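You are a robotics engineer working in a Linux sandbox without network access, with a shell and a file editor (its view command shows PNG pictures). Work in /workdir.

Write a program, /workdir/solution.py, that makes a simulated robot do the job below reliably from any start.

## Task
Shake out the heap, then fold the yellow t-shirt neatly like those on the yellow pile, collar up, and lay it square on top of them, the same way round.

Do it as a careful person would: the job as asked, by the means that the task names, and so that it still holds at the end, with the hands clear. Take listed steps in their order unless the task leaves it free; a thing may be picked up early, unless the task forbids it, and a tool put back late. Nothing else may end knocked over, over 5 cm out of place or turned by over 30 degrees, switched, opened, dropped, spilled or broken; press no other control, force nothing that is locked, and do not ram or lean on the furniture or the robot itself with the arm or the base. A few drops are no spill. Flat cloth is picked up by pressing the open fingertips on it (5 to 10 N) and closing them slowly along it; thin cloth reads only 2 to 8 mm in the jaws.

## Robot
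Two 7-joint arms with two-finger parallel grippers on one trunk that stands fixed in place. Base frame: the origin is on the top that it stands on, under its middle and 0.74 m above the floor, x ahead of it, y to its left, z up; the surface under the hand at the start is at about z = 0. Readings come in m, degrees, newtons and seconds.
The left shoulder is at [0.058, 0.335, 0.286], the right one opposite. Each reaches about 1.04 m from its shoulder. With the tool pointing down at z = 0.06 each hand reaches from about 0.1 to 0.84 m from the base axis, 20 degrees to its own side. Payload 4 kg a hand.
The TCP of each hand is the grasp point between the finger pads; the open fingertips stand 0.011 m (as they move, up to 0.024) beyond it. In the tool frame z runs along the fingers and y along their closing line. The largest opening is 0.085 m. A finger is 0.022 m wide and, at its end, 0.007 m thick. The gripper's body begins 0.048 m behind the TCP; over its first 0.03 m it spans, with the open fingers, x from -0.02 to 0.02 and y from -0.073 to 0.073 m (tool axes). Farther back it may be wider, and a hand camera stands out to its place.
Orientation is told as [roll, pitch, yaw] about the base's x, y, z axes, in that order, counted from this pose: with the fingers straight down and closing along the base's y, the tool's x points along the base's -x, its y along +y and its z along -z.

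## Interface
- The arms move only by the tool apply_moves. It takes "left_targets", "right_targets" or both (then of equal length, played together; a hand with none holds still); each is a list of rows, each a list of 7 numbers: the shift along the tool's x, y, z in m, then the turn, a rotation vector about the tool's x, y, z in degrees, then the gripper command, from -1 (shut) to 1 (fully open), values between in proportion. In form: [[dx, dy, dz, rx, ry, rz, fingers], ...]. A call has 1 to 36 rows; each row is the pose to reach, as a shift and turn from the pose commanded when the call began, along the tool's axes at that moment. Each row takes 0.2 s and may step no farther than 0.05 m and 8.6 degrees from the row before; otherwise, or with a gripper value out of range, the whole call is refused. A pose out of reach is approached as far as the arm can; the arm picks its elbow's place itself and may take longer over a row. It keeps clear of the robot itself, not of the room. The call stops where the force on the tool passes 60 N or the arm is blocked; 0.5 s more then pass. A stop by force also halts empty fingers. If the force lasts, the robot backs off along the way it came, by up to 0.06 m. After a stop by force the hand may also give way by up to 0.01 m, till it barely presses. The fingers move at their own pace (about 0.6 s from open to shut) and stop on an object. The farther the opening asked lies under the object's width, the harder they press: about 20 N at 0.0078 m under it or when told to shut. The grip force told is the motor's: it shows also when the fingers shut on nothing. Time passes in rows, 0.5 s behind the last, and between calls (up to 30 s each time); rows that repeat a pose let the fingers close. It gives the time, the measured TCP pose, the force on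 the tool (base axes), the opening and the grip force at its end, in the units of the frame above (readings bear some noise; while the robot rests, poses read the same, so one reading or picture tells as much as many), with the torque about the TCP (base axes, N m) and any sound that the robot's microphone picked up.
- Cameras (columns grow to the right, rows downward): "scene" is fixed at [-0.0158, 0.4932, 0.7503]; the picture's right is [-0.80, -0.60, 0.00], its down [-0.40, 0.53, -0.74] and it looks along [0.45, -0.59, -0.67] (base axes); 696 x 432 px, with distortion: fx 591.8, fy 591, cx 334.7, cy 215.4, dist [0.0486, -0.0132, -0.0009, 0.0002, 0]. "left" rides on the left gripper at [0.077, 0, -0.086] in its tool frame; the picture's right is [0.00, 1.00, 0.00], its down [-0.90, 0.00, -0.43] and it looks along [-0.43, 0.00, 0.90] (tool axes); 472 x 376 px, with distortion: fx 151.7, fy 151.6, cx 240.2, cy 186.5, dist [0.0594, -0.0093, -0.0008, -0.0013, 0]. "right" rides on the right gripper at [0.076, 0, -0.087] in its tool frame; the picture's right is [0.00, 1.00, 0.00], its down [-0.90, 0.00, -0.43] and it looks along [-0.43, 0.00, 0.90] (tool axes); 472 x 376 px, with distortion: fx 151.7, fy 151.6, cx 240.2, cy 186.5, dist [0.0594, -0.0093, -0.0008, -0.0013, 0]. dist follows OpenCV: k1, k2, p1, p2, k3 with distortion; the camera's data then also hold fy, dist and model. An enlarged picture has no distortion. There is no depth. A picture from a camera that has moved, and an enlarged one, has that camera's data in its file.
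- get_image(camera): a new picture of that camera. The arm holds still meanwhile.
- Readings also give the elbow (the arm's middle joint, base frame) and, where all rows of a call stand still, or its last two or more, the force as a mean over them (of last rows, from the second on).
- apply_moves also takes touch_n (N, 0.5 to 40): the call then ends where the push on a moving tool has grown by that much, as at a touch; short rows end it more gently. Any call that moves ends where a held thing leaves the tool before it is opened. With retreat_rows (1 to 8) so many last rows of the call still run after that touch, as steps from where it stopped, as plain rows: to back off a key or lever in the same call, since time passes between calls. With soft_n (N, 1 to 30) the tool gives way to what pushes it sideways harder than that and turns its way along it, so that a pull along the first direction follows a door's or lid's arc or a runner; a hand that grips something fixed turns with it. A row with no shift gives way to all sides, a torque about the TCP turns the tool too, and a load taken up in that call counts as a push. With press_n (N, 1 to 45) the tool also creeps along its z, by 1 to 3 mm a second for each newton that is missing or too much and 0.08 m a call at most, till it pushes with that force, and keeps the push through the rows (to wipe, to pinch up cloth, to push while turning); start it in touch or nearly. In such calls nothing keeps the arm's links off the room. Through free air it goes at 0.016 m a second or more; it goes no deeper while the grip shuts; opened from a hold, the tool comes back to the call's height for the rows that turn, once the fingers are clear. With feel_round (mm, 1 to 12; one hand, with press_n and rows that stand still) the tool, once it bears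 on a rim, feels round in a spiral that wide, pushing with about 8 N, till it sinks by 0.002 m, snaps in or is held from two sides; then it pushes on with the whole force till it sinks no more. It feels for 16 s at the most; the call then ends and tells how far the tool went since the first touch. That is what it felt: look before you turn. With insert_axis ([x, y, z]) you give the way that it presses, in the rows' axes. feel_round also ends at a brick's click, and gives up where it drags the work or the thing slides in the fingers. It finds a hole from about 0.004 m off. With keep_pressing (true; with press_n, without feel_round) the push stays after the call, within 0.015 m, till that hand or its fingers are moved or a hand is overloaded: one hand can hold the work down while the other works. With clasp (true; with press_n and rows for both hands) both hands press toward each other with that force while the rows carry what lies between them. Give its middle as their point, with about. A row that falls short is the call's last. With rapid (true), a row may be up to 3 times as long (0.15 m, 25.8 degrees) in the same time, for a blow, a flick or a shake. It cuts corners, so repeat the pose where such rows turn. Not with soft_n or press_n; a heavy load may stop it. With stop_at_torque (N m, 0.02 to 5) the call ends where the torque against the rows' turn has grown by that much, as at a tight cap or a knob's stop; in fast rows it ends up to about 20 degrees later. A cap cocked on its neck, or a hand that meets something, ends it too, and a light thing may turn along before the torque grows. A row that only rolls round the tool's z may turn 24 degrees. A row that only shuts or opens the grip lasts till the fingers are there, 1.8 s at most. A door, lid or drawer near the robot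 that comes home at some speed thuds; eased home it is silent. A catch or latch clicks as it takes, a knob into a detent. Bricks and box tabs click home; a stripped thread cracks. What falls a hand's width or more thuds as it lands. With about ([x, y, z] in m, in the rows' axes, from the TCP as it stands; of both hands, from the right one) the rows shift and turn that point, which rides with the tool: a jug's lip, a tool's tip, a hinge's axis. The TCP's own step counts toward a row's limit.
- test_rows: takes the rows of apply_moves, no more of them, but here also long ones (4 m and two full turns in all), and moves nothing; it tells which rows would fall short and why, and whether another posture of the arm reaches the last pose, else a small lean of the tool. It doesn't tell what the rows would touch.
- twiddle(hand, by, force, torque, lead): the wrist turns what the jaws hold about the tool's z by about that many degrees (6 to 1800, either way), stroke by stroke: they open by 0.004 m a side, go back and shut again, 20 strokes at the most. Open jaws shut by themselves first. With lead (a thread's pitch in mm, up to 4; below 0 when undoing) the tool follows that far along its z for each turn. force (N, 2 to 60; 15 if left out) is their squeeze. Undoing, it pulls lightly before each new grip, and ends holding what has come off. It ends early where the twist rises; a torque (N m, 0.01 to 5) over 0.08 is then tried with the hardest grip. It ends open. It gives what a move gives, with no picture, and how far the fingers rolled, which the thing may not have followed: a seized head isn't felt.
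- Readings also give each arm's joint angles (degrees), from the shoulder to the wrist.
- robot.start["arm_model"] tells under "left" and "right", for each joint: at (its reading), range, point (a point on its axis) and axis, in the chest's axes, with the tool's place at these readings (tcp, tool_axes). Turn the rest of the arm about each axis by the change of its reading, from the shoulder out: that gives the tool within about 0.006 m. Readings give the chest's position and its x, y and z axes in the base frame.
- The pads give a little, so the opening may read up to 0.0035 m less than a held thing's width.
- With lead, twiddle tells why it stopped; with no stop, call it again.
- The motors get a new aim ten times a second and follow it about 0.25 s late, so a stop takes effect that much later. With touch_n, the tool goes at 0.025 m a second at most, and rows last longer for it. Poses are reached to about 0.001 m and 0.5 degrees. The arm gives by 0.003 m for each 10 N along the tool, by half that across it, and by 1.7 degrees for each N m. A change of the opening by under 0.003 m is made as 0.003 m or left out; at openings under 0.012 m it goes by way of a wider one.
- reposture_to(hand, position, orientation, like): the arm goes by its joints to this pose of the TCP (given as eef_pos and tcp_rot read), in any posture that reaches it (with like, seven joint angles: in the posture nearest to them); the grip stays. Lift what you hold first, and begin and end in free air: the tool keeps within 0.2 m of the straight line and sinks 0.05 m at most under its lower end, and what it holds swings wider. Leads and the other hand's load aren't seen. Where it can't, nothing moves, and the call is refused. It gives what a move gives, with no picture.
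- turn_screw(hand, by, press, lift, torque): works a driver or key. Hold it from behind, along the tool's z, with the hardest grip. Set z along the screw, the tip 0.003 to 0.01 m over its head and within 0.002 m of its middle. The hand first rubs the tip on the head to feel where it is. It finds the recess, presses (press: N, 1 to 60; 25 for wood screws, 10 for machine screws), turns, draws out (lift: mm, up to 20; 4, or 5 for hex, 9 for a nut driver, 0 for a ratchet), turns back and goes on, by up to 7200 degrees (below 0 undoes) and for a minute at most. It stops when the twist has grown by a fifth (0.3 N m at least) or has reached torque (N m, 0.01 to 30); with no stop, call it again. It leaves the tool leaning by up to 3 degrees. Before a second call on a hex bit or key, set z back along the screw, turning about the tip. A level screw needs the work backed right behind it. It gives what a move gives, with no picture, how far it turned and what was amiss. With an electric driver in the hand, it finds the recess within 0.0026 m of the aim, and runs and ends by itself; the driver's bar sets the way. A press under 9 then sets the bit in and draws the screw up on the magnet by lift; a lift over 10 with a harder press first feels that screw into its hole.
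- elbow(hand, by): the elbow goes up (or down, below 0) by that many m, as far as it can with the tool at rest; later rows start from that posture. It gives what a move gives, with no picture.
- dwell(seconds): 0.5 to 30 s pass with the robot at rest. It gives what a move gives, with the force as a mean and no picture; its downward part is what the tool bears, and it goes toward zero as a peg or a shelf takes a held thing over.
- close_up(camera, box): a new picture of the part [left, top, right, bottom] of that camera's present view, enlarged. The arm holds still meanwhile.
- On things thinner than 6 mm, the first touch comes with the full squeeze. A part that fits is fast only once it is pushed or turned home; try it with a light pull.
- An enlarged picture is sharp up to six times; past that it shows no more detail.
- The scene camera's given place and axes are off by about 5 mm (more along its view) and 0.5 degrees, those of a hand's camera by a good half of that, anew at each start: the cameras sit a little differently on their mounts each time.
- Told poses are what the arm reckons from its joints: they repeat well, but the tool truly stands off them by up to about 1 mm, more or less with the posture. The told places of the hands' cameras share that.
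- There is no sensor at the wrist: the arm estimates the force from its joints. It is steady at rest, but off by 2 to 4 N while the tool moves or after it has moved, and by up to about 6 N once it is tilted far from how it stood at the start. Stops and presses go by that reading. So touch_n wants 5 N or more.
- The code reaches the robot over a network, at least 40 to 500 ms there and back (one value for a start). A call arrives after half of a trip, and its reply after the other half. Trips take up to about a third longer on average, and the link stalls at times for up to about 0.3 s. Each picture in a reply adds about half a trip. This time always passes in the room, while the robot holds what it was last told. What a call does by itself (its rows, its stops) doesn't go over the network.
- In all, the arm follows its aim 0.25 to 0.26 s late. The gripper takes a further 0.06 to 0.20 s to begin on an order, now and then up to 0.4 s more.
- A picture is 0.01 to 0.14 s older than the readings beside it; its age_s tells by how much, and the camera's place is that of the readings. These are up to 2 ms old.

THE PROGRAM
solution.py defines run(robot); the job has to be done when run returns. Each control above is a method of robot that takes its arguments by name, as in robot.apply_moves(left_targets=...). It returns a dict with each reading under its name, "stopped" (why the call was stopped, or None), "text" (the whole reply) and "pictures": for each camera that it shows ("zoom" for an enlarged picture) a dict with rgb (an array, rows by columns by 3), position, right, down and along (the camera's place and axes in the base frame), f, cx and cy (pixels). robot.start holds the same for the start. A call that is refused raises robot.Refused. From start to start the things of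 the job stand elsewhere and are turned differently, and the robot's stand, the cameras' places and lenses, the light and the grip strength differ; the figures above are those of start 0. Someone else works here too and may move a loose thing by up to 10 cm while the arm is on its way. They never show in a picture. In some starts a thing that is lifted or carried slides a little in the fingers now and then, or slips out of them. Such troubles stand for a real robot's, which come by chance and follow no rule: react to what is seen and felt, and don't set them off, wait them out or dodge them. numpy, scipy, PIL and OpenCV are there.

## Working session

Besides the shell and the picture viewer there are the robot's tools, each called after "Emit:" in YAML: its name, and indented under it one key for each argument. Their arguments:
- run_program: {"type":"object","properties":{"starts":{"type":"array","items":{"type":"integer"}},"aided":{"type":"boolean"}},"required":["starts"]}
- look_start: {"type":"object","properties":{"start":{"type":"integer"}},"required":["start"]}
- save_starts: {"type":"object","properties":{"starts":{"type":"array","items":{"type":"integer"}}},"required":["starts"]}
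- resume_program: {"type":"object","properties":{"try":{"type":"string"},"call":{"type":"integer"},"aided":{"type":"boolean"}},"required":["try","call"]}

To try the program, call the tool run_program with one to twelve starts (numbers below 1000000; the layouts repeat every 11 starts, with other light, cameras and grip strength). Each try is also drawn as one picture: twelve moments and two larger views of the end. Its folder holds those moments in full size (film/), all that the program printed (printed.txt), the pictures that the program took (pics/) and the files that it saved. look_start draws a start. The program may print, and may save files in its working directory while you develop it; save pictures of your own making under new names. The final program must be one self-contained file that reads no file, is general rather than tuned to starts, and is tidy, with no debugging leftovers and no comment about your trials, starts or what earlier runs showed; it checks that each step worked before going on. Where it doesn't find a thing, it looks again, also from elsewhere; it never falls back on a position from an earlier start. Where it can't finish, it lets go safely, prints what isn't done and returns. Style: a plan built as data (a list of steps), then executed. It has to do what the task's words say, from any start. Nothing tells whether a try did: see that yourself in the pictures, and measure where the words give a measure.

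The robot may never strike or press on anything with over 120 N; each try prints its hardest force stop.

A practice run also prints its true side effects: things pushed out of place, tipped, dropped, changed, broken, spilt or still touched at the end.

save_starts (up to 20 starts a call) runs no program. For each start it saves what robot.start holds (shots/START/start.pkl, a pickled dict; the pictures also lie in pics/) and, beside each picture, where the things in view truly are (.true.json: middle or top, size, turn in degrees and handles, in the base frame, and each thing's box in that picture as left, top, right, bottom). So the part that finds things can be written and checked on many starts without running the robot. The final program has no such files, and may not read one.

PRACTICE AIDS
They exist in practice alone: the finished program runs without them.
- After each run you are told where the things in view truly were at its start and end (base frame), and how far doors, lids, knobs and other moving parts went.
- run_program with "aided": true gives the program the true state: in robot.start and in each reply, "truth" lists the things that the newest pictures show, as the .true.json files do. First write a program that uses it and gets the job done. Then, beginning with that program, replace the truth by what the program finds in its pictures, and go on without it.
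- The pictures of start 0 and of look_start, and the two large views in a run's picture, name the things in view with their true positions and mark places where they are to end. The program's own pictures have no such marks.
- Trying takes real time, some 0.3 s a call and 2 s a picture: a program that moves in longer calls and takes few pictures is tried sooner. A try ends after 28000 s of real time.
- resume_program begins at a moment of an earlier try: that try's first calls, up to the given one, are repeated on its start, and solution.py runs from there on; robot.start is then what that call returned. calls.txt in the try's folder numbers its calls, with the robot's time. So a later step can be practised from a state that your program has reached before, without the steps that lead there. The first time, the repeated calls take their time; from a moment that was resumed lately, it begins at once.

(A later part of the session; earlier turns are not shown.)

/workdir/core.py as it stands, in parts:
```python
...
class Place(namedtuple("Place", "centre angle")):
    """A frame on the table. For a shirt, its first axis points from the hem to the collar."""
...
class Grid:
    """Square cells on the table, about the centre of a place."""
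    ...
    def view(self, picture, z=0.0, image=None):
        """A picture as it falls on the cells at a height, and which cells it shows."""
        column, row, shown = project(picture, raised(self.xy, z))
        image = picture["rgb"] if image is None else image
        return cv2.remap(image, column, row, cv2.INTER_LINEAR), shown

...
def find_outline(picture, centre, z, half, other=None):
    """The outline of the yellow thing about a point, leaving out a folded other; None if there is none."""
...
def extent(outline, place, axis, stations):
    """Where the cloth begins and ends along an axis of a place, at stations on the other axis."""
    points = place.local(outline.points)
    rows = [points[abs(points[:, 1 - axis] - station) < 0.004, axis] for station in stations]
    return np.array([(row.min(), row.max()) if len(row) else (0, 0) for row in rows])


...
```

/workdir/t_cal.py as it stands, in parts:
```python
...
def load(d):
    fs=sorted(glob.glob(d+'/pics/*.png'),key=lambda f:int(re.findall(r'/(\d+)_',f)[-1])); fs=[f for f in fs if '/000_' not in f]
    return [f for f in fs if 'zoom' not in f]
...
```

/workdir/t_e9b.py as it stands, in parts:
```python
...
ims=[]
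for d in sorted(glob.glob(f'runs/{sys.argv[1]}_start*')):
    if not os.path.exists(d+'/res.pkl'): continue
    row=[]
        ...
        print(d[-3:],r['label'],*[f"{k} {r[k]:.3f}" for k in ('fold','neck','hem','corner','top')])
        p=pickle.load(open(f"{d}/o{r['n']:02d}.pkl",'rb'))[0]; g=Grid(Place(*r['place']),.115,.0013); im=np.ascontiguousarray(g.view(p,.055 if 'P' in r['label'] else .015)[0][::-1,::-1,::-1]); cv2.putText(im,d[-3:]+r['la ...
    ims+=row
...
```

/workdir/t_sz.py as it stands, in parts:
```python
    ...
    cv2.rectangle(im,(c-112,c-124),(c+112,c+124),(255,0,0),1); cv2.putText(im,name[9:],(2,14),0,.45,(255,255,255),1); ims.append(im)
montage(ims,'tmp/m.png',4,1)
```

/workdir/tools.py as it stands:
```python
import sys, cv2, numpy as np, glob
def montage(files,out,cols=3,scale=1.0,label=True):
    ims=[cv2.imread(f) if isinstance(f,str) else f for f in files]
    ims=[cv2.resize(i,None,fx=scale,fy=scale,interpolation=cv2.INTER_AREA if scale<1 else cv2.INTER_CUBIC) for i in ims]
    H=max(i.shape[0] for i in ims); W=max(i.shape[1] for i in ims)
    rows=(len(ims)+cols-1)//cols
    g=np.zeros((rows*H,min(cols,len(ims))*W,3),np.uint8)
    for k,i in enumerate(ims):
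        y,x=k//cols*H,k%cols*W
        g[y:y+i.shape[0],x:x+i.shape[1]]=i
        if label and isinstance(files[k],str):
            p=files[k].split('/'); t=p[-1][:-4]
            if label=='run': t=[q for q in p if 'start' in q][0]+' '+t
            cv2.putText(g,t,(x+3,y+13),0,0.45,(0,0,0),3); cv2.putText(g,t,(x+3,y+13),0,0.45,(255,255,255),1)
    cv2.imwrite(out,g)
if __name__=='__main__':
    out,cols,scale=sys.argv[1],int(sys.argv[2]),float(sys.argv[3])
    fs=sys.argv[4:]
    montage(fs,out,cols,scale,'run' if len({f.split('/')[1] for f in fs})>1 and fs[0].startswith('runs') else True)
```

Emit:
run_program:
  starts: [221,222,223,224,225,226,227,228,229,230,231,232]
  aided: true

```text
start 221: the program ran to its end; ended at 619 s after 282 calls; force stops 0; side effects: child tee is still touched; picture: runs/037_start221/film.png
truly, at the start (base frame, m): yellow t-shirt middle [0.273, 0.051, 0.03], its own corners (two of the hem, then the upper outer ends) [[0.254, 0.106, 0.002], [0.32, 0.116, 0.002], [0.353, 0.055, 0.002], [0.246, 0.026, 0.001]], the middle of its top edge [0.325, 0.053, 0.038], 21% lying open; steel collar middle [0.348, -0.12, 0.006], turned -94.0 degrees; folded yellow t-shirt middle [0.244, 0.489, 0.03], turned -119.0 degrees; folded yellow t-shirt middle [0.236, 0.497, 0.01], turned -122.0 degrees; moistener leaflet middle [0.572, -0.245, 0.133], turned -90.0 degrees; moistener foot middle [0.238, -0.12, 0.008], turned -90.0 degrees
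truly, at the end (base frame, m): yellow t-shirt middle [0.425, 0.193, 0.294], its own corners (two of the hem, then the upper outer ends) [[0.556, 0.238, 0.107], [0.309, 0.142, 0.117], [0.239, 0.072, 0.386], [0.586, 0.293, 0.373]], the middle of its top edge [0.398, 0.216, 0.314], 19% lying open; moistener foot middle [0.238, -0.12, 0.008], turned -90.0 degrees
!! spread the s dev time cap
CRASH SystemError('dev time cap')

start 222: the program ran to its end; ended at 529 s after 246 calls; force stops 0; side effects: none; picture: runs/037_start222/film.png
truly, at the start (base frame, m): yellow t-shirt middle [-0.108, -0.232, 0.035], its own corners (two of the hem, then the upper outer ends) [[-0.156, -0.31, 0.015], [-0.088, -0.26, 0.002], [-0.008, -0.234, 0.001], [-0.2, -0.197, 0.004]], the middle of its top edge [-0.077, -0.143, 0.004], 22% lying open
truly, at the end (base frame, m): yellow t-shirt middle [0.128, 0.12, 0.054], its own corners (two of the hem, then the upper outer ends) [[0.211, 0.053, 0.053], [0.152, 0.024, 0.055], [0.065, 0.101, 0.049], [0.168, 0.17, 0.052]], the middle of its top edge [0.174, 0.046, 0.055], 27% lying open; folded yellow t-shirt middle [0.14, 0.105, 0.03], turned -149.0 degrees; folded yellow t-shirt middle [0.139, 0.114, 0.01], turned -152.0 degrees; guide fence middle [0.322, 0.569, 0.008], turned -40.0 degrees

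start 223: the program ran to its end; ended at 421 s after 197 calls; force stops 0; side effects: none; picture: runs/037_start223/film.png
truly, at the start (base frame, m): yellow t-shirt middle [-0.097, -0.229, 0.03], its own corners (two of the hem, then the upper outer ends) [[-0.124, -0.281, 0.002], [-0.177, -0.242, 0.002], [-0.156, -0.176, 0.002], [-0.061, -0.231, 0.001]], the middle of its top edge [-0.135, -0.194, 0.038], 20% lying open
truly, at the end (base frame, m): yellow t-shirt middle [0.16, 0.125, 0.063], its own corners (two of the hem, then the upper outer ends) [[0.25, 0.111, 0.048], [0.173, 0.04, 0.051], [0.186, 0.107, 0.057], [0.122, 0.176, 0.053]], the middle of its top edge [0.2, 0.075, 0.042], 24% lying open; folded yellow t-shirt middle [0.159, 0.14, 0.03], turned -129.0 degrees; folded yellow t-shirt middle [0.159, 0.148, 0.01], turned -132.0 degrees

start 224: the program ran to its end; ended at 580 s after 259 calls; force stops 0; side effects: child tee is still touched; picture: runs/037_start224/film.png
truly, at the start (base frame, m): yellow t-shirt middle [0.287, -0.241, 0.035], its own corners (two of the hem, then the upper outer ends) [[0.309, -0.33, 0.015], [0.322, -0.246, 0.002], [0.359, -0.171, 0.001], [0.198, -0.28, 0.004]], the middle of its top edge [0.247, -0.155, 0.004], 22% lying open; folded yellow t-shirt middle [0.172, 0.154, 0.03], turned -87.0 degrees; folded yellow t-shirt middle [0.166, 0.158, 0.01], turned -89.0 degrees; steel collar middle [0.348, -0.42, 0.006], turned -94.0 degrees; moistener leaflet middle [0.571, -0.545, 0.133], turned -90.0 degrees; moistener foot middle [0.238, -0.42, 0.008], turned -90.0 degrees
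truly, at the end (base frame, m): yellow t-shirt middle [0.336, -0.097, 0.26], its own corners (two of the hem, then the upper outer ends) [[0.288, 0.011, 0.432], [0.453, -0.151, 0.432], [0.459, -0.197, 0.15], [0.231, -0.011, 0.149]], the middle of its top edge [0.312, -0.101, 0.093], 22% lying open
!! fold the col a hand has lost its cloth
Could not fold the collar down to the hem (a hand has lost its cloth). Going back to: see that both sides are folded.
!! see that bot a side is not folded straight
Could not see that both sides are folded (a side is not folded straight). Going back to: spread the shirt face down.
!! spread the s dev time cap
CRASH SystemError('dev time cap')

start 225: the program ran to its end; ended at 517 s after 230 calls; force stops 0; side effects: none; picture: runs/037_start225/film.png
truly, at the start (base frame, m): yellow t-shirt middle [0.278, -0.239, 0.035], its own corners (two of the hem, then the upper outer ends) [[0.257, -0.15, 0.015], [0.244, -0.234, 0.002], [0.206, -0.309, 0.001], [0.368, -0.2, 0.004]], the middle of its top edge [0.319, -0.325, 0.004], 22% lying open; folded yellow t-shirt middle [0.232, 0.144, 0.03], turned -112.0 degrees; folded yellow t-shirt middle [0.224, 0.15, 0.01], turned -115.0 degrees; steel collar middle [0.348, -0.42, 0.006], turned -94.0 degrees; moistener foot middle [0.238, -0.42, 0.008], turned -90.0 degrees
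truly, at the end (base frame, m): yellow t-shirt middle [0.223, 0.144, 0.054], its own corners (two of the hem, then the upper outer ends) [[0.344, 0.164, 0.048], [0.293, 0.069, 0.063], [0.212, 0.153, 0.054], [0.196, 0.188, 0.051]], the middle of its top edge [0.307, 0.118, 0.056], 30% lying open; folded yellow t-shirt middle [0.232, 0.144, 0.03], turned -112.0 degrees; folded yellow t-shirt middle [0.224, 0.15, 0.01], turned -115.0 degrees; moistener foot middle [0.238, -0.42, 0.008], turned -90.0 degrees; steel collar middle [0.348, -0.42, 0.006], turned -94.0 degrees; white roller middle [0.307, -0.55, 0.022], turned 1.0 degrees; blue well middle [0.223, -0.55, 0.026], turned -87.0 degrees; roller chock middle [0.308, -0.55, 0.006], turned -90.0 degrees; felt wick middle [0.383, -0.55, 0.009], turned -90.0 degrees

start 226: the program ran to its end; ended at 580 s after 250 calls; force stops 0; side effects: child tee is still touched; picture: runs/037_start226/film.png
truly, at the start (base frame, m): yellow t-shirt middle [0.243, -0.181, 0.03], its own corners (two of the hem, then the upper outer ends) [[0.262, -0.237, 0.002], [0.196, -0.246, 0.002], [0.163, -0.185, 0.002], [0.27, -0.156, 0.001]], the middle of its top edge [0.191, -0.183, 0.038], 20% lying open; folded yellow t-shirt middle [0.312, 0.201, 0.03], turned -78.0 degrees; folded yellow t-shirt middle [0.305, 0.208, 0.01], turned -81.0 degrees; steel collar middle [0.298, -0.37, 0.006], turned -94.0 degrees
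truly, at the end (base frame, m): yellow t-shirt middle [0.276, -0.098, 0.01], its own corners (two of the hem, then the upper outer ends) [[0.172, 0.102, 0.002], [0.344, 0.085, 0.002], [0.368, -0.144, 0.001], [0.19, -0.219, 0.016]], the middle of its top edge [0.308, -0.269, 0.002], 71% lying open; folded yellow t-shirt middle [0.312, 0.201, 0.03], turned -78.0 degrees; folded yellow t-shirt middle [0.305, 0.208, 0.01], turned -81.0 degrees; moistener foot middle [0.188, -0.37, 0.008], turned -90.0 degrees
!! spread the s dev time cap
CRASH SystemError('dev time cap')

start 227: the program ran to its end; ended at 440 s after 214 calls; force stops 0; side effects: none; picture: runs/037_start227/film.png
truly, at the start (base frame, m): yellow t-shirt middle [0.243, -0.181, 0.03], its own corners (two of the hem, then the upper outer ends) [[0.262, -0.237, 0.002], [0.196, -0.246, 0.002], [0.163, -0.185, 0.002], [0.27, -0.156, 0.001]], the middle of its top edge [0.191, -0.183, 0.038], 20% lying open; folded yellow t-shirt middle [0.373, 0.265, 0.03], turned -59.0 degrees; folded yellow t-shirt middle [0.364, 0.265, 0.01], turned -62.0 degrees
truly, at the end (base frame, m): yellow t-shirt middle [0.375, 0.265, 0.054], its own corners (two of the hem, then the upper outer ends) [[0.428, 0.354, 0.058], [0.481, 0.273, 0.048], [0.384, 0.233, 0.048], [0.34, 0.303, 0.051]], the middle of its top edge [0.458, 0.299, 0.048], 28% lying open; folded yellow t-shirt middle [0.373, 0.265, 0.03], turned -59.0 degrees; folded yellow t-shirt middle [0.364, 0.265, 0.01], turned -62.0 degrees; steel collar middle [0.298, -0.37, 0.006], turned -94.0 degrees; white roller middle [0.256, -0.5, 0.022], turned 1.0 degrees; moistener foot middle [0.188, -0.37, 0.008], turned -90.0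 degrees; blue well middle [0.173, -0.5, 0.026], turned -87.0 degrees; moistener leaflet middle [0.521, -0.495, 0.133], turned -90.0 degrees; felt wick middle [0.333, -0.5, 0.009], turned -90.0 degrees; roller chock middle [0.258, -0.5, 0.006], turned -90.0 degrees

start 228: the program ran to its end; ended at 362 s after 141 calls; force stops 0; side effects: none; picture: runs/037_start228/film.png
truly, at the start (base frame, m): yellow t-shirt middle [0.223, -0.199, 0.03], its own corners (two of the hem, then the upper outer ends) [[0.204, -0.144, 0.002], [0.27, -0.134, 0.002], [0.302, -0.195, 0.002], [0.196, -0.224, 0.001]], the middle of its top edge [0.275, -0.197, 0.038], 21% lying open; folded yellow t-shirt middle [0.315, 0.254, 0.03], turned -70.0 degrees; folded yellow t-shirt middle [0.307, 0.26, 0.01], turned -73.0 degrees; steel collar middle [0.298, -0.37, 0.006], turned -94.0 degrees; moistener leaflet middle [0.521, -0.495, 0.133], turned -90.0 degrees
truly, at the end (base frame, m): yellow t-shirt middle [0.391, -0.034, 0.013], its own corners (two of the hem, then the upper outer ends) [[0.475, 0.082, 0.013], [0.535, 0.017, 0.015], [0.381, -0.1, 0.022], [0.359, -0.053, 0.034]], the middle of its top edge [0.311, -0.11, 0.002], 38% lying open; steel collar middle [0.298, -0.37, 0.006], turned -94.0 degrees; folded yellow t-shirt middle [0.315, 0.254, 0.03], turned -70.0 degrees; white roller middle [0.256, -0.5, 0.022], turned 1.0 degrees; moistener foot middle [0.188, -0.37, 0.008], turned -90.0 degrees; blue well middle [0.173, -0.5, 0.026], turned -87.0 degrees; felt wick middle [0.333, -0.5, 0.009], turned -90.0 degrees; folded yellow t-shirt middle [0.307, 0.26, 0.01], turned -73.0 degrees; roller chock middle [0.258, -0.5, 0.006], turned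 -90.0 degrees; moistener leaflet middle [0.521, -0.495, 0.133], turned -90.0 degrees
lost at B

start 229: the program ran to its end; ended at 382 s after 168 calls; force stops 0; side effects: none; picture: runs/037_start229/film.png
truly, at the start (base frame, m): yellow t-shirt middle [0.288, 0.059, 0.035], its own corners (two of the hem, then the upper outer ends) [[0.309, -0.03, 0.015], [0.322, 0.054, 0.002], [0.36, 0.129, 0.001], [0.198, 0.02, 0.004]], the middle of its top edge [0.247, 0.145, 0.004], 22% lying open; folded yellow t-shirt middle [0.176, 0.514, 0.03], turned -96.0 degrees; steel collar middle [0.348, -0.12, 0.006], turned -94.0 degrees; folded yellow t-shirt middle [0.17, 0.519, 0.01], turned -99.0 degrees; moistener leaflet middle [0.572, -0.245, 0.133], turned -90.0 degrees; moistener foot middle [0.238, -0.12, 0.008], turned -90.0 degrees
truly, at the end (base frame, m): yellow t-shirt middle [0.372, 0.218, 0.02], its own corners (two of the hem, then the upper outer ends) [[0.422, 0.307, 0.01], [0.359, 0.274, 0.006], [0.39, 0.156, 0.017], [0.317, 0.263, 0.01]], the middle of its top edge [0.457, 0.255, 0.002], 26% lying open; blue cloth middle [0.303, -0.414, 0.029], its own corners [[0.263, -0.399, 0.005], [0.306, -0.514, 0.007], [0.25, -0.428, 0.044], [0.272, -0.324, 0.016]], 20% lying open; white roller middle [0.306, -0.25, 0.022], turned 1.0 degrees; green tray middle [0.296, -0.443, 0.011], turned -83.0 degrees; blue well middle [0.223, -0.25, 0.026], turned -87.0 degrees; roller chock middle [0.308, -0.25, 0.006], turned -90.0 degrees; felt wick middle [0.383, -0.25, 0.009], turned -90.0 degrees; folded yellow t-shirt middle [0.176, 0.514, 0.03], turned -96.0 degrees
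lost at E

start 230: the program ran to its end; ended at 320 s after 149 calls; force stops 0; side effects: none; picture: runs/037_start230/film.png
truly, at the start (base frame, m): yellow t-shirt middle [0.228, -0.189, 0.035], its own corners (two of the hem, then the upper outer ends) [[0.207, -0.1, 0.015], [0.194, -0.184, 0.002], [0.156, -0.259, 0.001], [0.318, -0.15, 0.004]], the middle of its top edge [0.269, -0.275, 0.004], 22% lying open; folded yellow t-shirt middle [0.361, 0.22, 0.03], turned -83.0 degrees; folded yellow t-shirt middle [0.354, 0.227, 0.01], turned -85.0 degrees; steel collar middle [0.298, -0.37, 0.006], turned -94.0 degrees
truly, at the end (base frame, m): yellow t-shirt middle [0.505, -0.055, 0.014], its own corners (two of the hem, then the upper outer ends) [[0.571, 0.027, 0.018], [0.599, -0.073, 0.013], [0.514, -0.074, 0.008], [0.488, -0.024, 0.005]], the middle of its top edge [0.592, -0.065, 0.007], 27% lying open; folded yellow t-shirt middle [0.361, 0.22, 0.03], turned -83.0 degrees; folded yellow t-shirt middle [0.354, 0.227, 0.01], turned -85.0 degrees
lost at E

start 231: the program ran to its end; ended at 431 s after 206 calls; force stops 0; side effects: none; picture: runs/037_start231/film.png
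truly, at the start (base frame, m): yellow t-shirt middle [0.273, -0.249, 0.03], its own corners (two of the hem, then the upper outer ends) [[0.254, -0.194, 0.002], [0.32, -0.184, 0.002], [0.353, -0.245, 0.002], [0.246, -0.274, 0.001]], the middle of its top edge [0.325, -0.247, 0.038], 21% lying open; folded yellow t-shirt middle [0.256, 0.16, 0.03], turned -82.0 degrees; folded yellow t-shirt middle [0.249, 0.167, 0.01], turned -85.0 degrees; steel collar middle [0.348, -0.42, 0.006], turned -94.0 degrees
truly, at the end (base frame, m): yellow t-shirt middle [0.251, 0.158, 0.058], its own corners (two of the hem, then the upper outer ends) [[0.331, 0.201, 0.056], [0.334, 0.11, 0.042], [0.243, 0.133, 0.045], [0.225, 0.218, 0.05]], the middle of its top edge [0.331, 0.156, 0.045], 25% lying open; folded yellow t-shirt middle [0.256, 0.16, 0.03], turned -82.0 degrees; folded yellow t-shirt middle [0.249, 0.167, 0.01], turned -85.0 degrees; moistener foot middle [0.238, -0.42, 0.008], turned -90.0 degrees; steel collar middle [0.348, -0.42, 0.006], turned -94.0 degrees; white roller middle [0.307, -0.55, 0.022], turned 1.0 degrees; blue well middle [0.223, -0.55, 0.026], turned -87.0 degrees; roller chock middle [0.308, -0.55, 0.006], turned -90.0 degrees; felt wick middle [0.383, -0.55, 0.009], turned -90.0 degrees

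start 232: the program ran to its end; ended at 477 s after 258 calls; force stops 0; side effects: none; picture: runs/037_start232/film.png
truly, at the start (base frame, m): yellow t-shirt middle [0.273, 0.051, 0.03], its own corners (two of the hem, then the upper outer ends) [[0.254, 0.106, 0.002], [0.32, 0.116, 0.002], [0.353, 0.055, 0.002], [0.246, 0.026, 0.001]], the middle of its top edge [0.325, 0.053, 0.038], 21% lying open; folded yellow t-shirt middle [0.244, 0.489, 0.03], turned -119.0 degrees; folded yellow t-shirt middle [0.236, 0.497, 0.01], turned -122.0 degrees; steel collar middle [0.348, -0.12, 0.006], turned -94.0 degrees; moistener leaflet middle [0.572, -0.245, 0.133], turned -90.0 degrees; moistener foot middle [0.238, -0.12, 0.008], turned -90.0 degrees
truly, at the end (base frame, m): yellow t-shirt middle [0.23, 0.502, 0.057], its own corners (two of the hem, then the upper outer ends) [[0.316, 0.502, 0.049], [0.292, 0.411, 0.05], [0.193, 0.464, 0.054], [0.207, 0.528, 0.045]], the middle of its top edge [0.31, 0.461, 0.045], 27% lying open; folded yellow t-shirt middle [0.244, 0.489, 0.03], turned -119.0 degrees; folded yellow t-shirt middle [0.236, 0.497, 0.01], turned -122.0 degrees; blue cloth middle [0.309, -0.412, 0.027], its own corners [[0.264, -0.399, 0.005], [0.306, -0.516, 0.006], [0.268, -0.431, 0.049], [0.284, -0.315, 0.014]], 22% lying open; white roller middle [0.306, -0.25, 0.022], turned 1.0 degrees; green tray middle [0.322, -0.432, 0.011], turned -98.0 degrees; blue well middle [0.223, -0.25, 0.026], turned -87.0 degrees; roller chock middle [0.308, -0.25, 0.006], turned -90.0 degrees; felt wick middle [0.383, -0.25, 0.009], turned -90.0 degrees
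```

```bash
cd /workdir && cp runs/035_start197/solution.py solution.py && export OMP_NUM_THREADS=1 OPENBLAS_NUM_THREADS=1 && cat > t_e10b.py <<'E'
import pickle,glob,sys,os
from core import *
from tools import montage
ims=[]
for d in sorted(glob.glob(f'runs/{sys.argv[1]}_start*')):
    if not os.path.exists(d+'/res.pkl'): continue
    row=[]
    for r in pickle.load(open(d+'/res.pkl','rb')):
        p=pickle.load(open(f"{d}/o{r['n']:02d}.pkl",'rb'))[0]; P=Place(*r['place']); z=.055 if 'P' in r['label'] else .015
        o=find_outline(p,P.centre,z,.2,None); fold=extent(o,P,0,np.linspace(-.06,.06,7))[:,0]; sk=np.degrees(np.polyfit(np.linspace(-.06,.06,7),fold,1)[0])
        ex=''
        if 'aw' in r: ex=f"w {np.round(r['aw'],4)} {np.round(r.get('bw',0),4)} {np.round(r.get('cw',0),4)} "+(f"z {[c[2] for c in r['bt']['own_corners'][:2]]} {r['bt']['neck'][2]}" if 'bt' in r else '')
        print(d[-3:],r['label'].ljust(2),*[f"{k[0]} {r[k]:.3f}" for k in ('fold','neck','hem','corner','top')],f'sk {sk:.0f}',ex)
        g=Grid(P,.115,.00115); im=np.ascontiguousarray(g.view(p,z)[0][::-1,::-1,::-1]); cv2.putText(im,d[-3:]+r['label'],(2,14),0,.45,(255,255,255),1); row.append(im)
    ims+=row+[0*row[0]]*(5-len(row))
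montage(ims,'tmp/m.png',10,.9)
E
python3 t_e10b.py 037
```

```text
222 0  f -0.085 n 0.163 h 0.171 c 0.174 t 0.045 sk -0 
222 D  f -0.081 n 0.163 h 0.173 c 0.171 t 0.044 sk -0 w [0.0086 0.0074] [0.0074 0.007 ] [0.007  0.0066] z [0.223, 0.23] 0.237
222 E  f -0.066 n 0.158 h 0.168 c 0.165 t 0.042 sk 6 w [0.0226 0.007 ] [0.0094 0.007 ] [0.0094 0.0066] z [0.217, 0.218] 0.227
222 A  f -0.078 n 0.161 h 0.172 c 0.170 t 0.043 sk 4 w [0.0074 0.0086] [0.007  0.0074] [0.0066 0.0074] z [0.218, 0.222] 0.226
222 PB f -0.092 n 0.161 h 0.171 c 0.168 t 0.085 sk 4 w [0.0074 0.0074] [0.007  0.0074] [0.0066 0.007 ] z [0.259, 0.269] 0.272
223 0  f -0.081 n 0.154 h 0.167 c 0.174 t 0.047 sk -4 
223 E  f -0.031 n 0.116 h 0.129 c 0.128 t 0.060 sk 33 w [0.0072 0.0068] [0.0068 0.0065] [0.0065 0.0065] z [0.228, 0.197] 0.21
223 A  f -0.075 n 0.144 h 0.160 c 0.169 t 0.052 sk -2 w [0.0068 0.0084] [0.0044 0.0072] [0.0044 0.0072] z [0.224, 0.207] 0.214
223 B  f -0.083 n 0.146 h 0.160 c 0.162 t 0.049 sk -4 w [0.004  0.0072] [0.004  0.0068] [0.004  0.0065] z [0.229, 0.218] 0.244
223 PD f -0.051 n 0.126 h 0.135 c 0.144 t 0.104 sk 0 w [0.0051 0.0076] [0.0047 0.0072] [0.0047 0.0068] z [0.264, 0.248] 0.256
225 0  f -0.089 n 0.167 h 0.173 c 0.176 t 0.040 sk 1 
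225 B  f -0.094 n 0.167 h 0.175 c 0.178 t 0.036 sk 1 w [0.0067 0.0076] [0.0059 0.0073] [0.0059 0.0073] z [0.236, 0.229] 0.222
225 A  f -0.081 n 0.165 h 0.172 c 0.178 t 0.038 sk -1 w [0.0076 0.0081] [0.0059 0.0073] [0.0048 0.0067] z [0.217, 0.232] 0.222
225 E  f -0.075 n 0.162 h 0.172 c 0.174 t 0.039 sk -2 w [0.0076 0.0081] [0.0067 0.0073] [0.0067 0.0073] z [0.214, 0.233] 0.222
225 PD f -0.081 n 0.162 h 0.173 c 0.171 t 0.081 sk -2 w [0.0067 0.0073] [0.0064 0.0067] [0.0059 0.0064] z [0.268, 0.278] 0.27
227 0  f -0.083 n 0.163 h 0.169 c 0.166 t 0.046 sk 2 
227 E  f -0.086 n 0.167 h 0.170 c 0.165 t 0.039 sk -1 w [0.007  0.0048] [0.0061 0.0045] [0.0061 0.0045] z [0.227, 0.209] 0.221
227 D  f -0.084 n 0.168 h 0.172 c 0.168 t 0.041 sk -1 w [0.008 0.007] [0.0077 0.0067] [0.0077 0.0067] z [0.239, 0.221] 0.234
227 B  f -0.093 n 0.167 h 0.173 c 0.170 t 0.039 sk -0 w [0.0077 0.0102] [0.007  0.0099] [0.0067 0.0096] z [0.228, 0.21] 0.224
227 PA f -0.080 n 0.172 h 0.177 c 0.170 t 0.076 sk 1 w [0.0077 0.0083] [0.0067 0.0077] [0.0064 0.007 ] z [0.268, 0.255] 0.264
228 0  f -0.088 n 0.151 h 0.181 c 0.188 t 0.045 sk -3 
228 A  f -0.091 n 0.144 h 0.195 c 0.192 t 0.040 sk -10 w [0.0065 0.0085] [0.0044 0.0075] [0.0041 0.0071] z [0.225, 0.231] 0.187
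228 B  f -0.169 n 0.011 h 0.262 c 0.258 t 0.054 sk 6 w [0.0068 0.0065] [0.0068 0.0065] [0.0068 0.0061] z [0.219, 0.234] 0.002
229 0  f -0.086 n 0.132 h 0.176 c 0.175 t 0.051 sk 2 
229 B  f -0.092 n 0.166 h 0.177 c 0.174 t 0.039 sk -1 w [0.0071 0.0069] [0.0069 0.0064] [0.0064 0.006 ] z [0.226, 0.221] 0.224
229 D  f -0.086 n 0.166 h 0.175 c 0.173 t 0.036 sk -2 w [0.0085 0.0069] [0.008  0.0064] [0.008  0.0064] z [0.217, 0.229] 0.239
229 E  f -0.092 n 0.146 h 0.133 c 0.159 t 0.054 sk 5 w [0.0055 0.0032] [0.0055 0.0016] [0.0055 0.0016] z [0.211, 0.097] 0.208
230 0  f -0.087 n 0.173 h 0.166 c 0.167 t 0.039 sk 4 
230 D  f -0.083 n 0.162 h 0.169 c 0.169 t 0.040 sk 4 w [0.0064 0.0104] [0.006  0.0092] [0.0056 0.0088] z [0.235, 0.222] 0.229
230 E  f -0.082 n 0.158 h 0.163 c 0.159 t 0.044 sk -2 w [0.0048 0.0092] [0.0048 0.008 ] [0.0048 0.008 ] z [0.211, 0.212] 0.208
231 0  f -0.088 n 0.166 h 0.173 c 0.171 t 0.043 sk 2 
231 E  f -0.071 n 0.166 h 0.179 c 0.174 t 0.037 sk 4 w [0.0092 0.008 ] [0.0084 0.008 ] [0.0084 0.008 ] z [0.204, 0.212] 0.221
231 A  f -0.083 n 0.165 h 0.179 c 0.173 t 0.033 sk 3 w [0.008  0.0088] [0.0072 0.0076] [0.0068 0.0076] z [0.228, 0.217] 0.229
231 B  f -0.095 n 0.167 h 0.178 c 0.175 t 0.033 sk 0 w [0.0076 0.0084] [0.0076 0.008 ] [0.0072 0.0076] z [0.221, 0.218] 0.225
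231 PD f -0.077 n 0.153 h 0.154 c 0.155 t 0.099 sk -2 w [0.0076 0.0084] [0.0068 0.0076] [0.0064 0.0068] z [0.275, 0.241] 0.254
232 0  f -0.087 n 0.169 h 0.171 c 0.177 t 0.042 sk 2 
232 A  f -0.084 n 0.166 h 0.176 c 0.178 t 0.034 sk 4 w [0.0076 0.0076] [0.0073 0.0065] [0.0073 0.0059] z [0.235, 0.227] 0.227
232 E  f -0.078 n 0.161 h 0.169 c 0.164 t 0.036 sk 7 w [0.0081 0.0051] [0.0073 0.0043] [0.0073 0.0043] z [0.215, 0.213] 0.22
232 D  f -0.080 n 0.174 h 0.176 c 0.166 t 0.035 sk -1 w [0.0084 0.0081] [0.0076 0.0073] [0.0073 0.0067] z [0.223, 0.232] 0.236
232 PB f -0.098 n 0.170 h 0.166 c 0.163 t 0.080 sk -0 w [0.0081 0.0089] [0.0073 0.0081] [0.0073 0.0073] z [0.25, 0.262] 0.262
```

View /workdir/tmp/m.png

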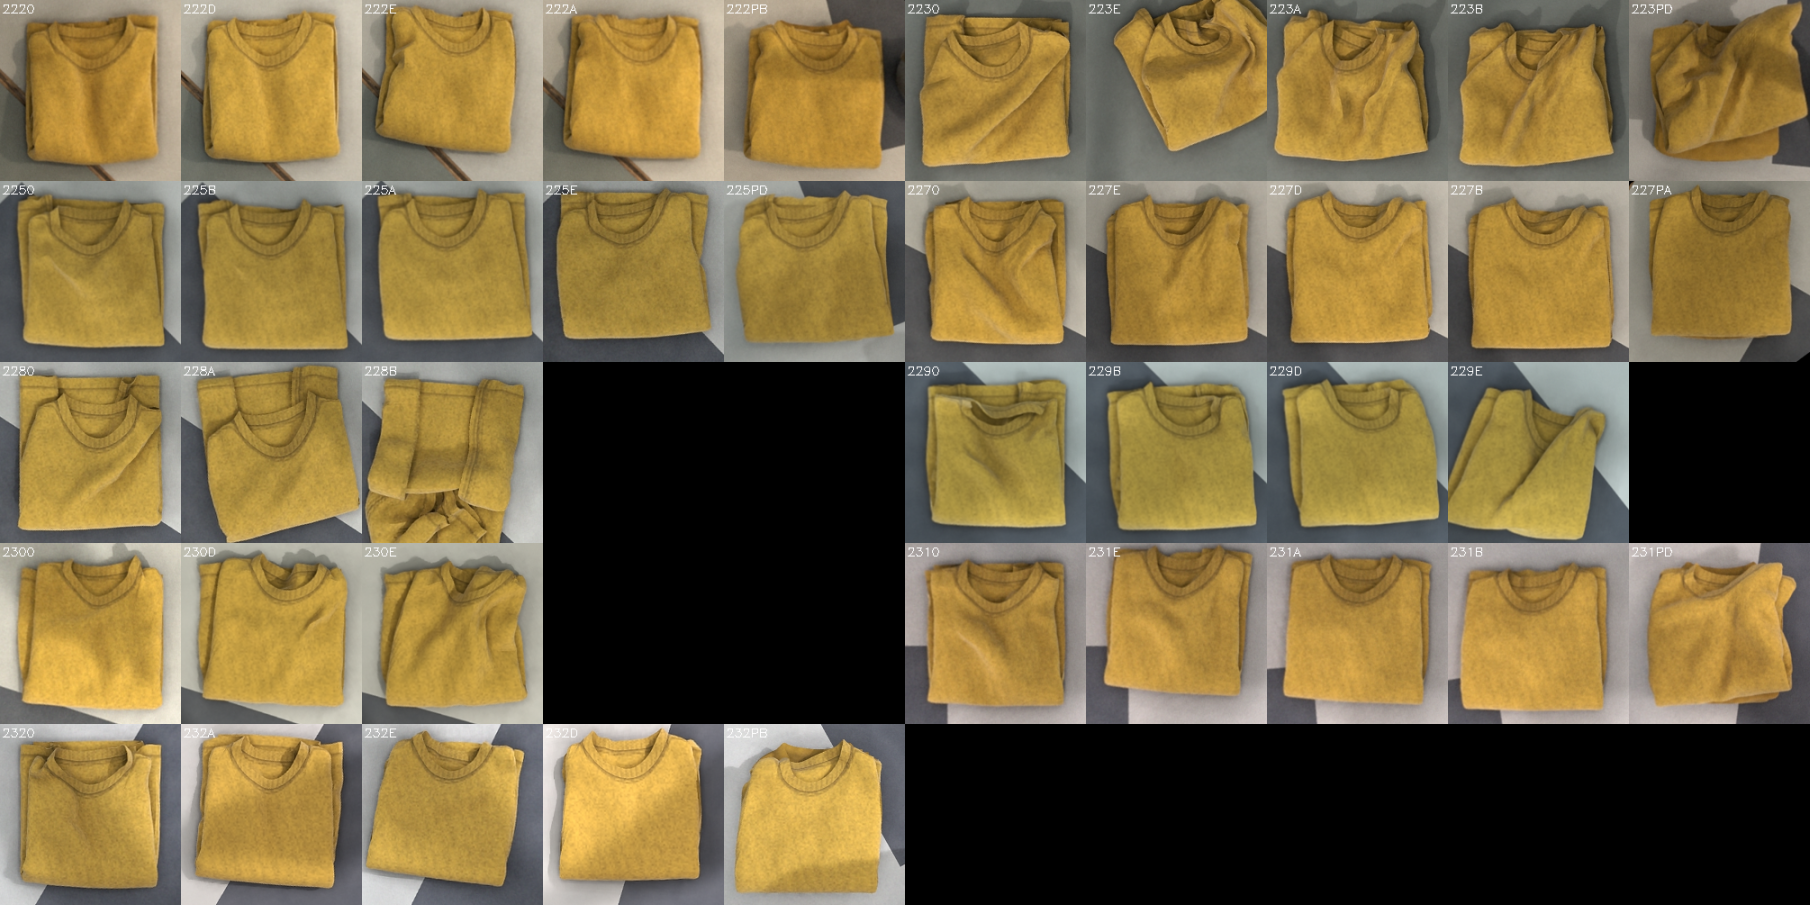

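```bash
cd /workdir && export OMP_NUM_THREADS=1 OPENBLAS_NUM_THREADS=1 && cat > t_e10c.py <<'E'
import pickle,glob,sys,os
from core import *
from tools import montage
ims=[]
for d in sorted(glob.glob(f'runs/{sys.argv[1]}_start*')):
    if not os.path.exists(d+'/res.pkl'): continue
    for r in pickle.load(open(d+'/res.pkl','rb')):
        if r['label'] in sys.argv[2:] or d[-3:]+r['label'] in sys.argv[2:]:
            print(d[-3:],r['label'],np.round(r['hem0'],3),np.round(r['grip'][:,0],3),np.round(r['end'][:,0],3),r['hands'],round(r['cost']))
            for k in 'ab':
                for h in (0,1):
                    im=np.ascontiguousarray(r[k][h][:150,30:190,::-1]); cv2.putText(im,d[-3:]+r['label']+k,(2,14),0,.4,(255,255,255),1); ims.append(im)
montage(ims,'tmp/m.png',8,1.4)
E
python3 t_e10c.py 037 B PB 231PD 228A 227PA
```

```text
222 PB [0.09  0.089] [0.047 0.046] [0.049 0.049] (1, 0) 44
223 B [0.086 0.085] [0.042 0.055] [0.044 0.056] (0, 1) 115
225 B [0.095 0.087] [0.052 0.045] [0.053 0.047] (0, 1) 3
227 B [0.089 0.081] [0.042 0.038] [0.044 0.04 ] (0, 1) 3
227 PA [0.085 0.086] [0.055 0.057] [0.058 0.058] (0, 1) 13
228 A [0.098 0.098] [0.068 0.069] [0.069 0.07 ] (0, 1) 3
228 B [0.105 0.097] [0.061 0.053] [0.063 0.055] (0, 1) 4
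229 B [0.085 0.093] [0.043 0.054] [0.045 0.055] (0, 1) 54
231 B [0.083 0.092] [0.041 0.048] [0.042 0.049] (1, 0) 29
231 PD [0.086 0.088] [0.053 0.057] [0.054 0.059] (0, 1) 58
232 PB [0.077 0.084] [0.033 0.044] [0.036 0.047] (1, 0) 101
```

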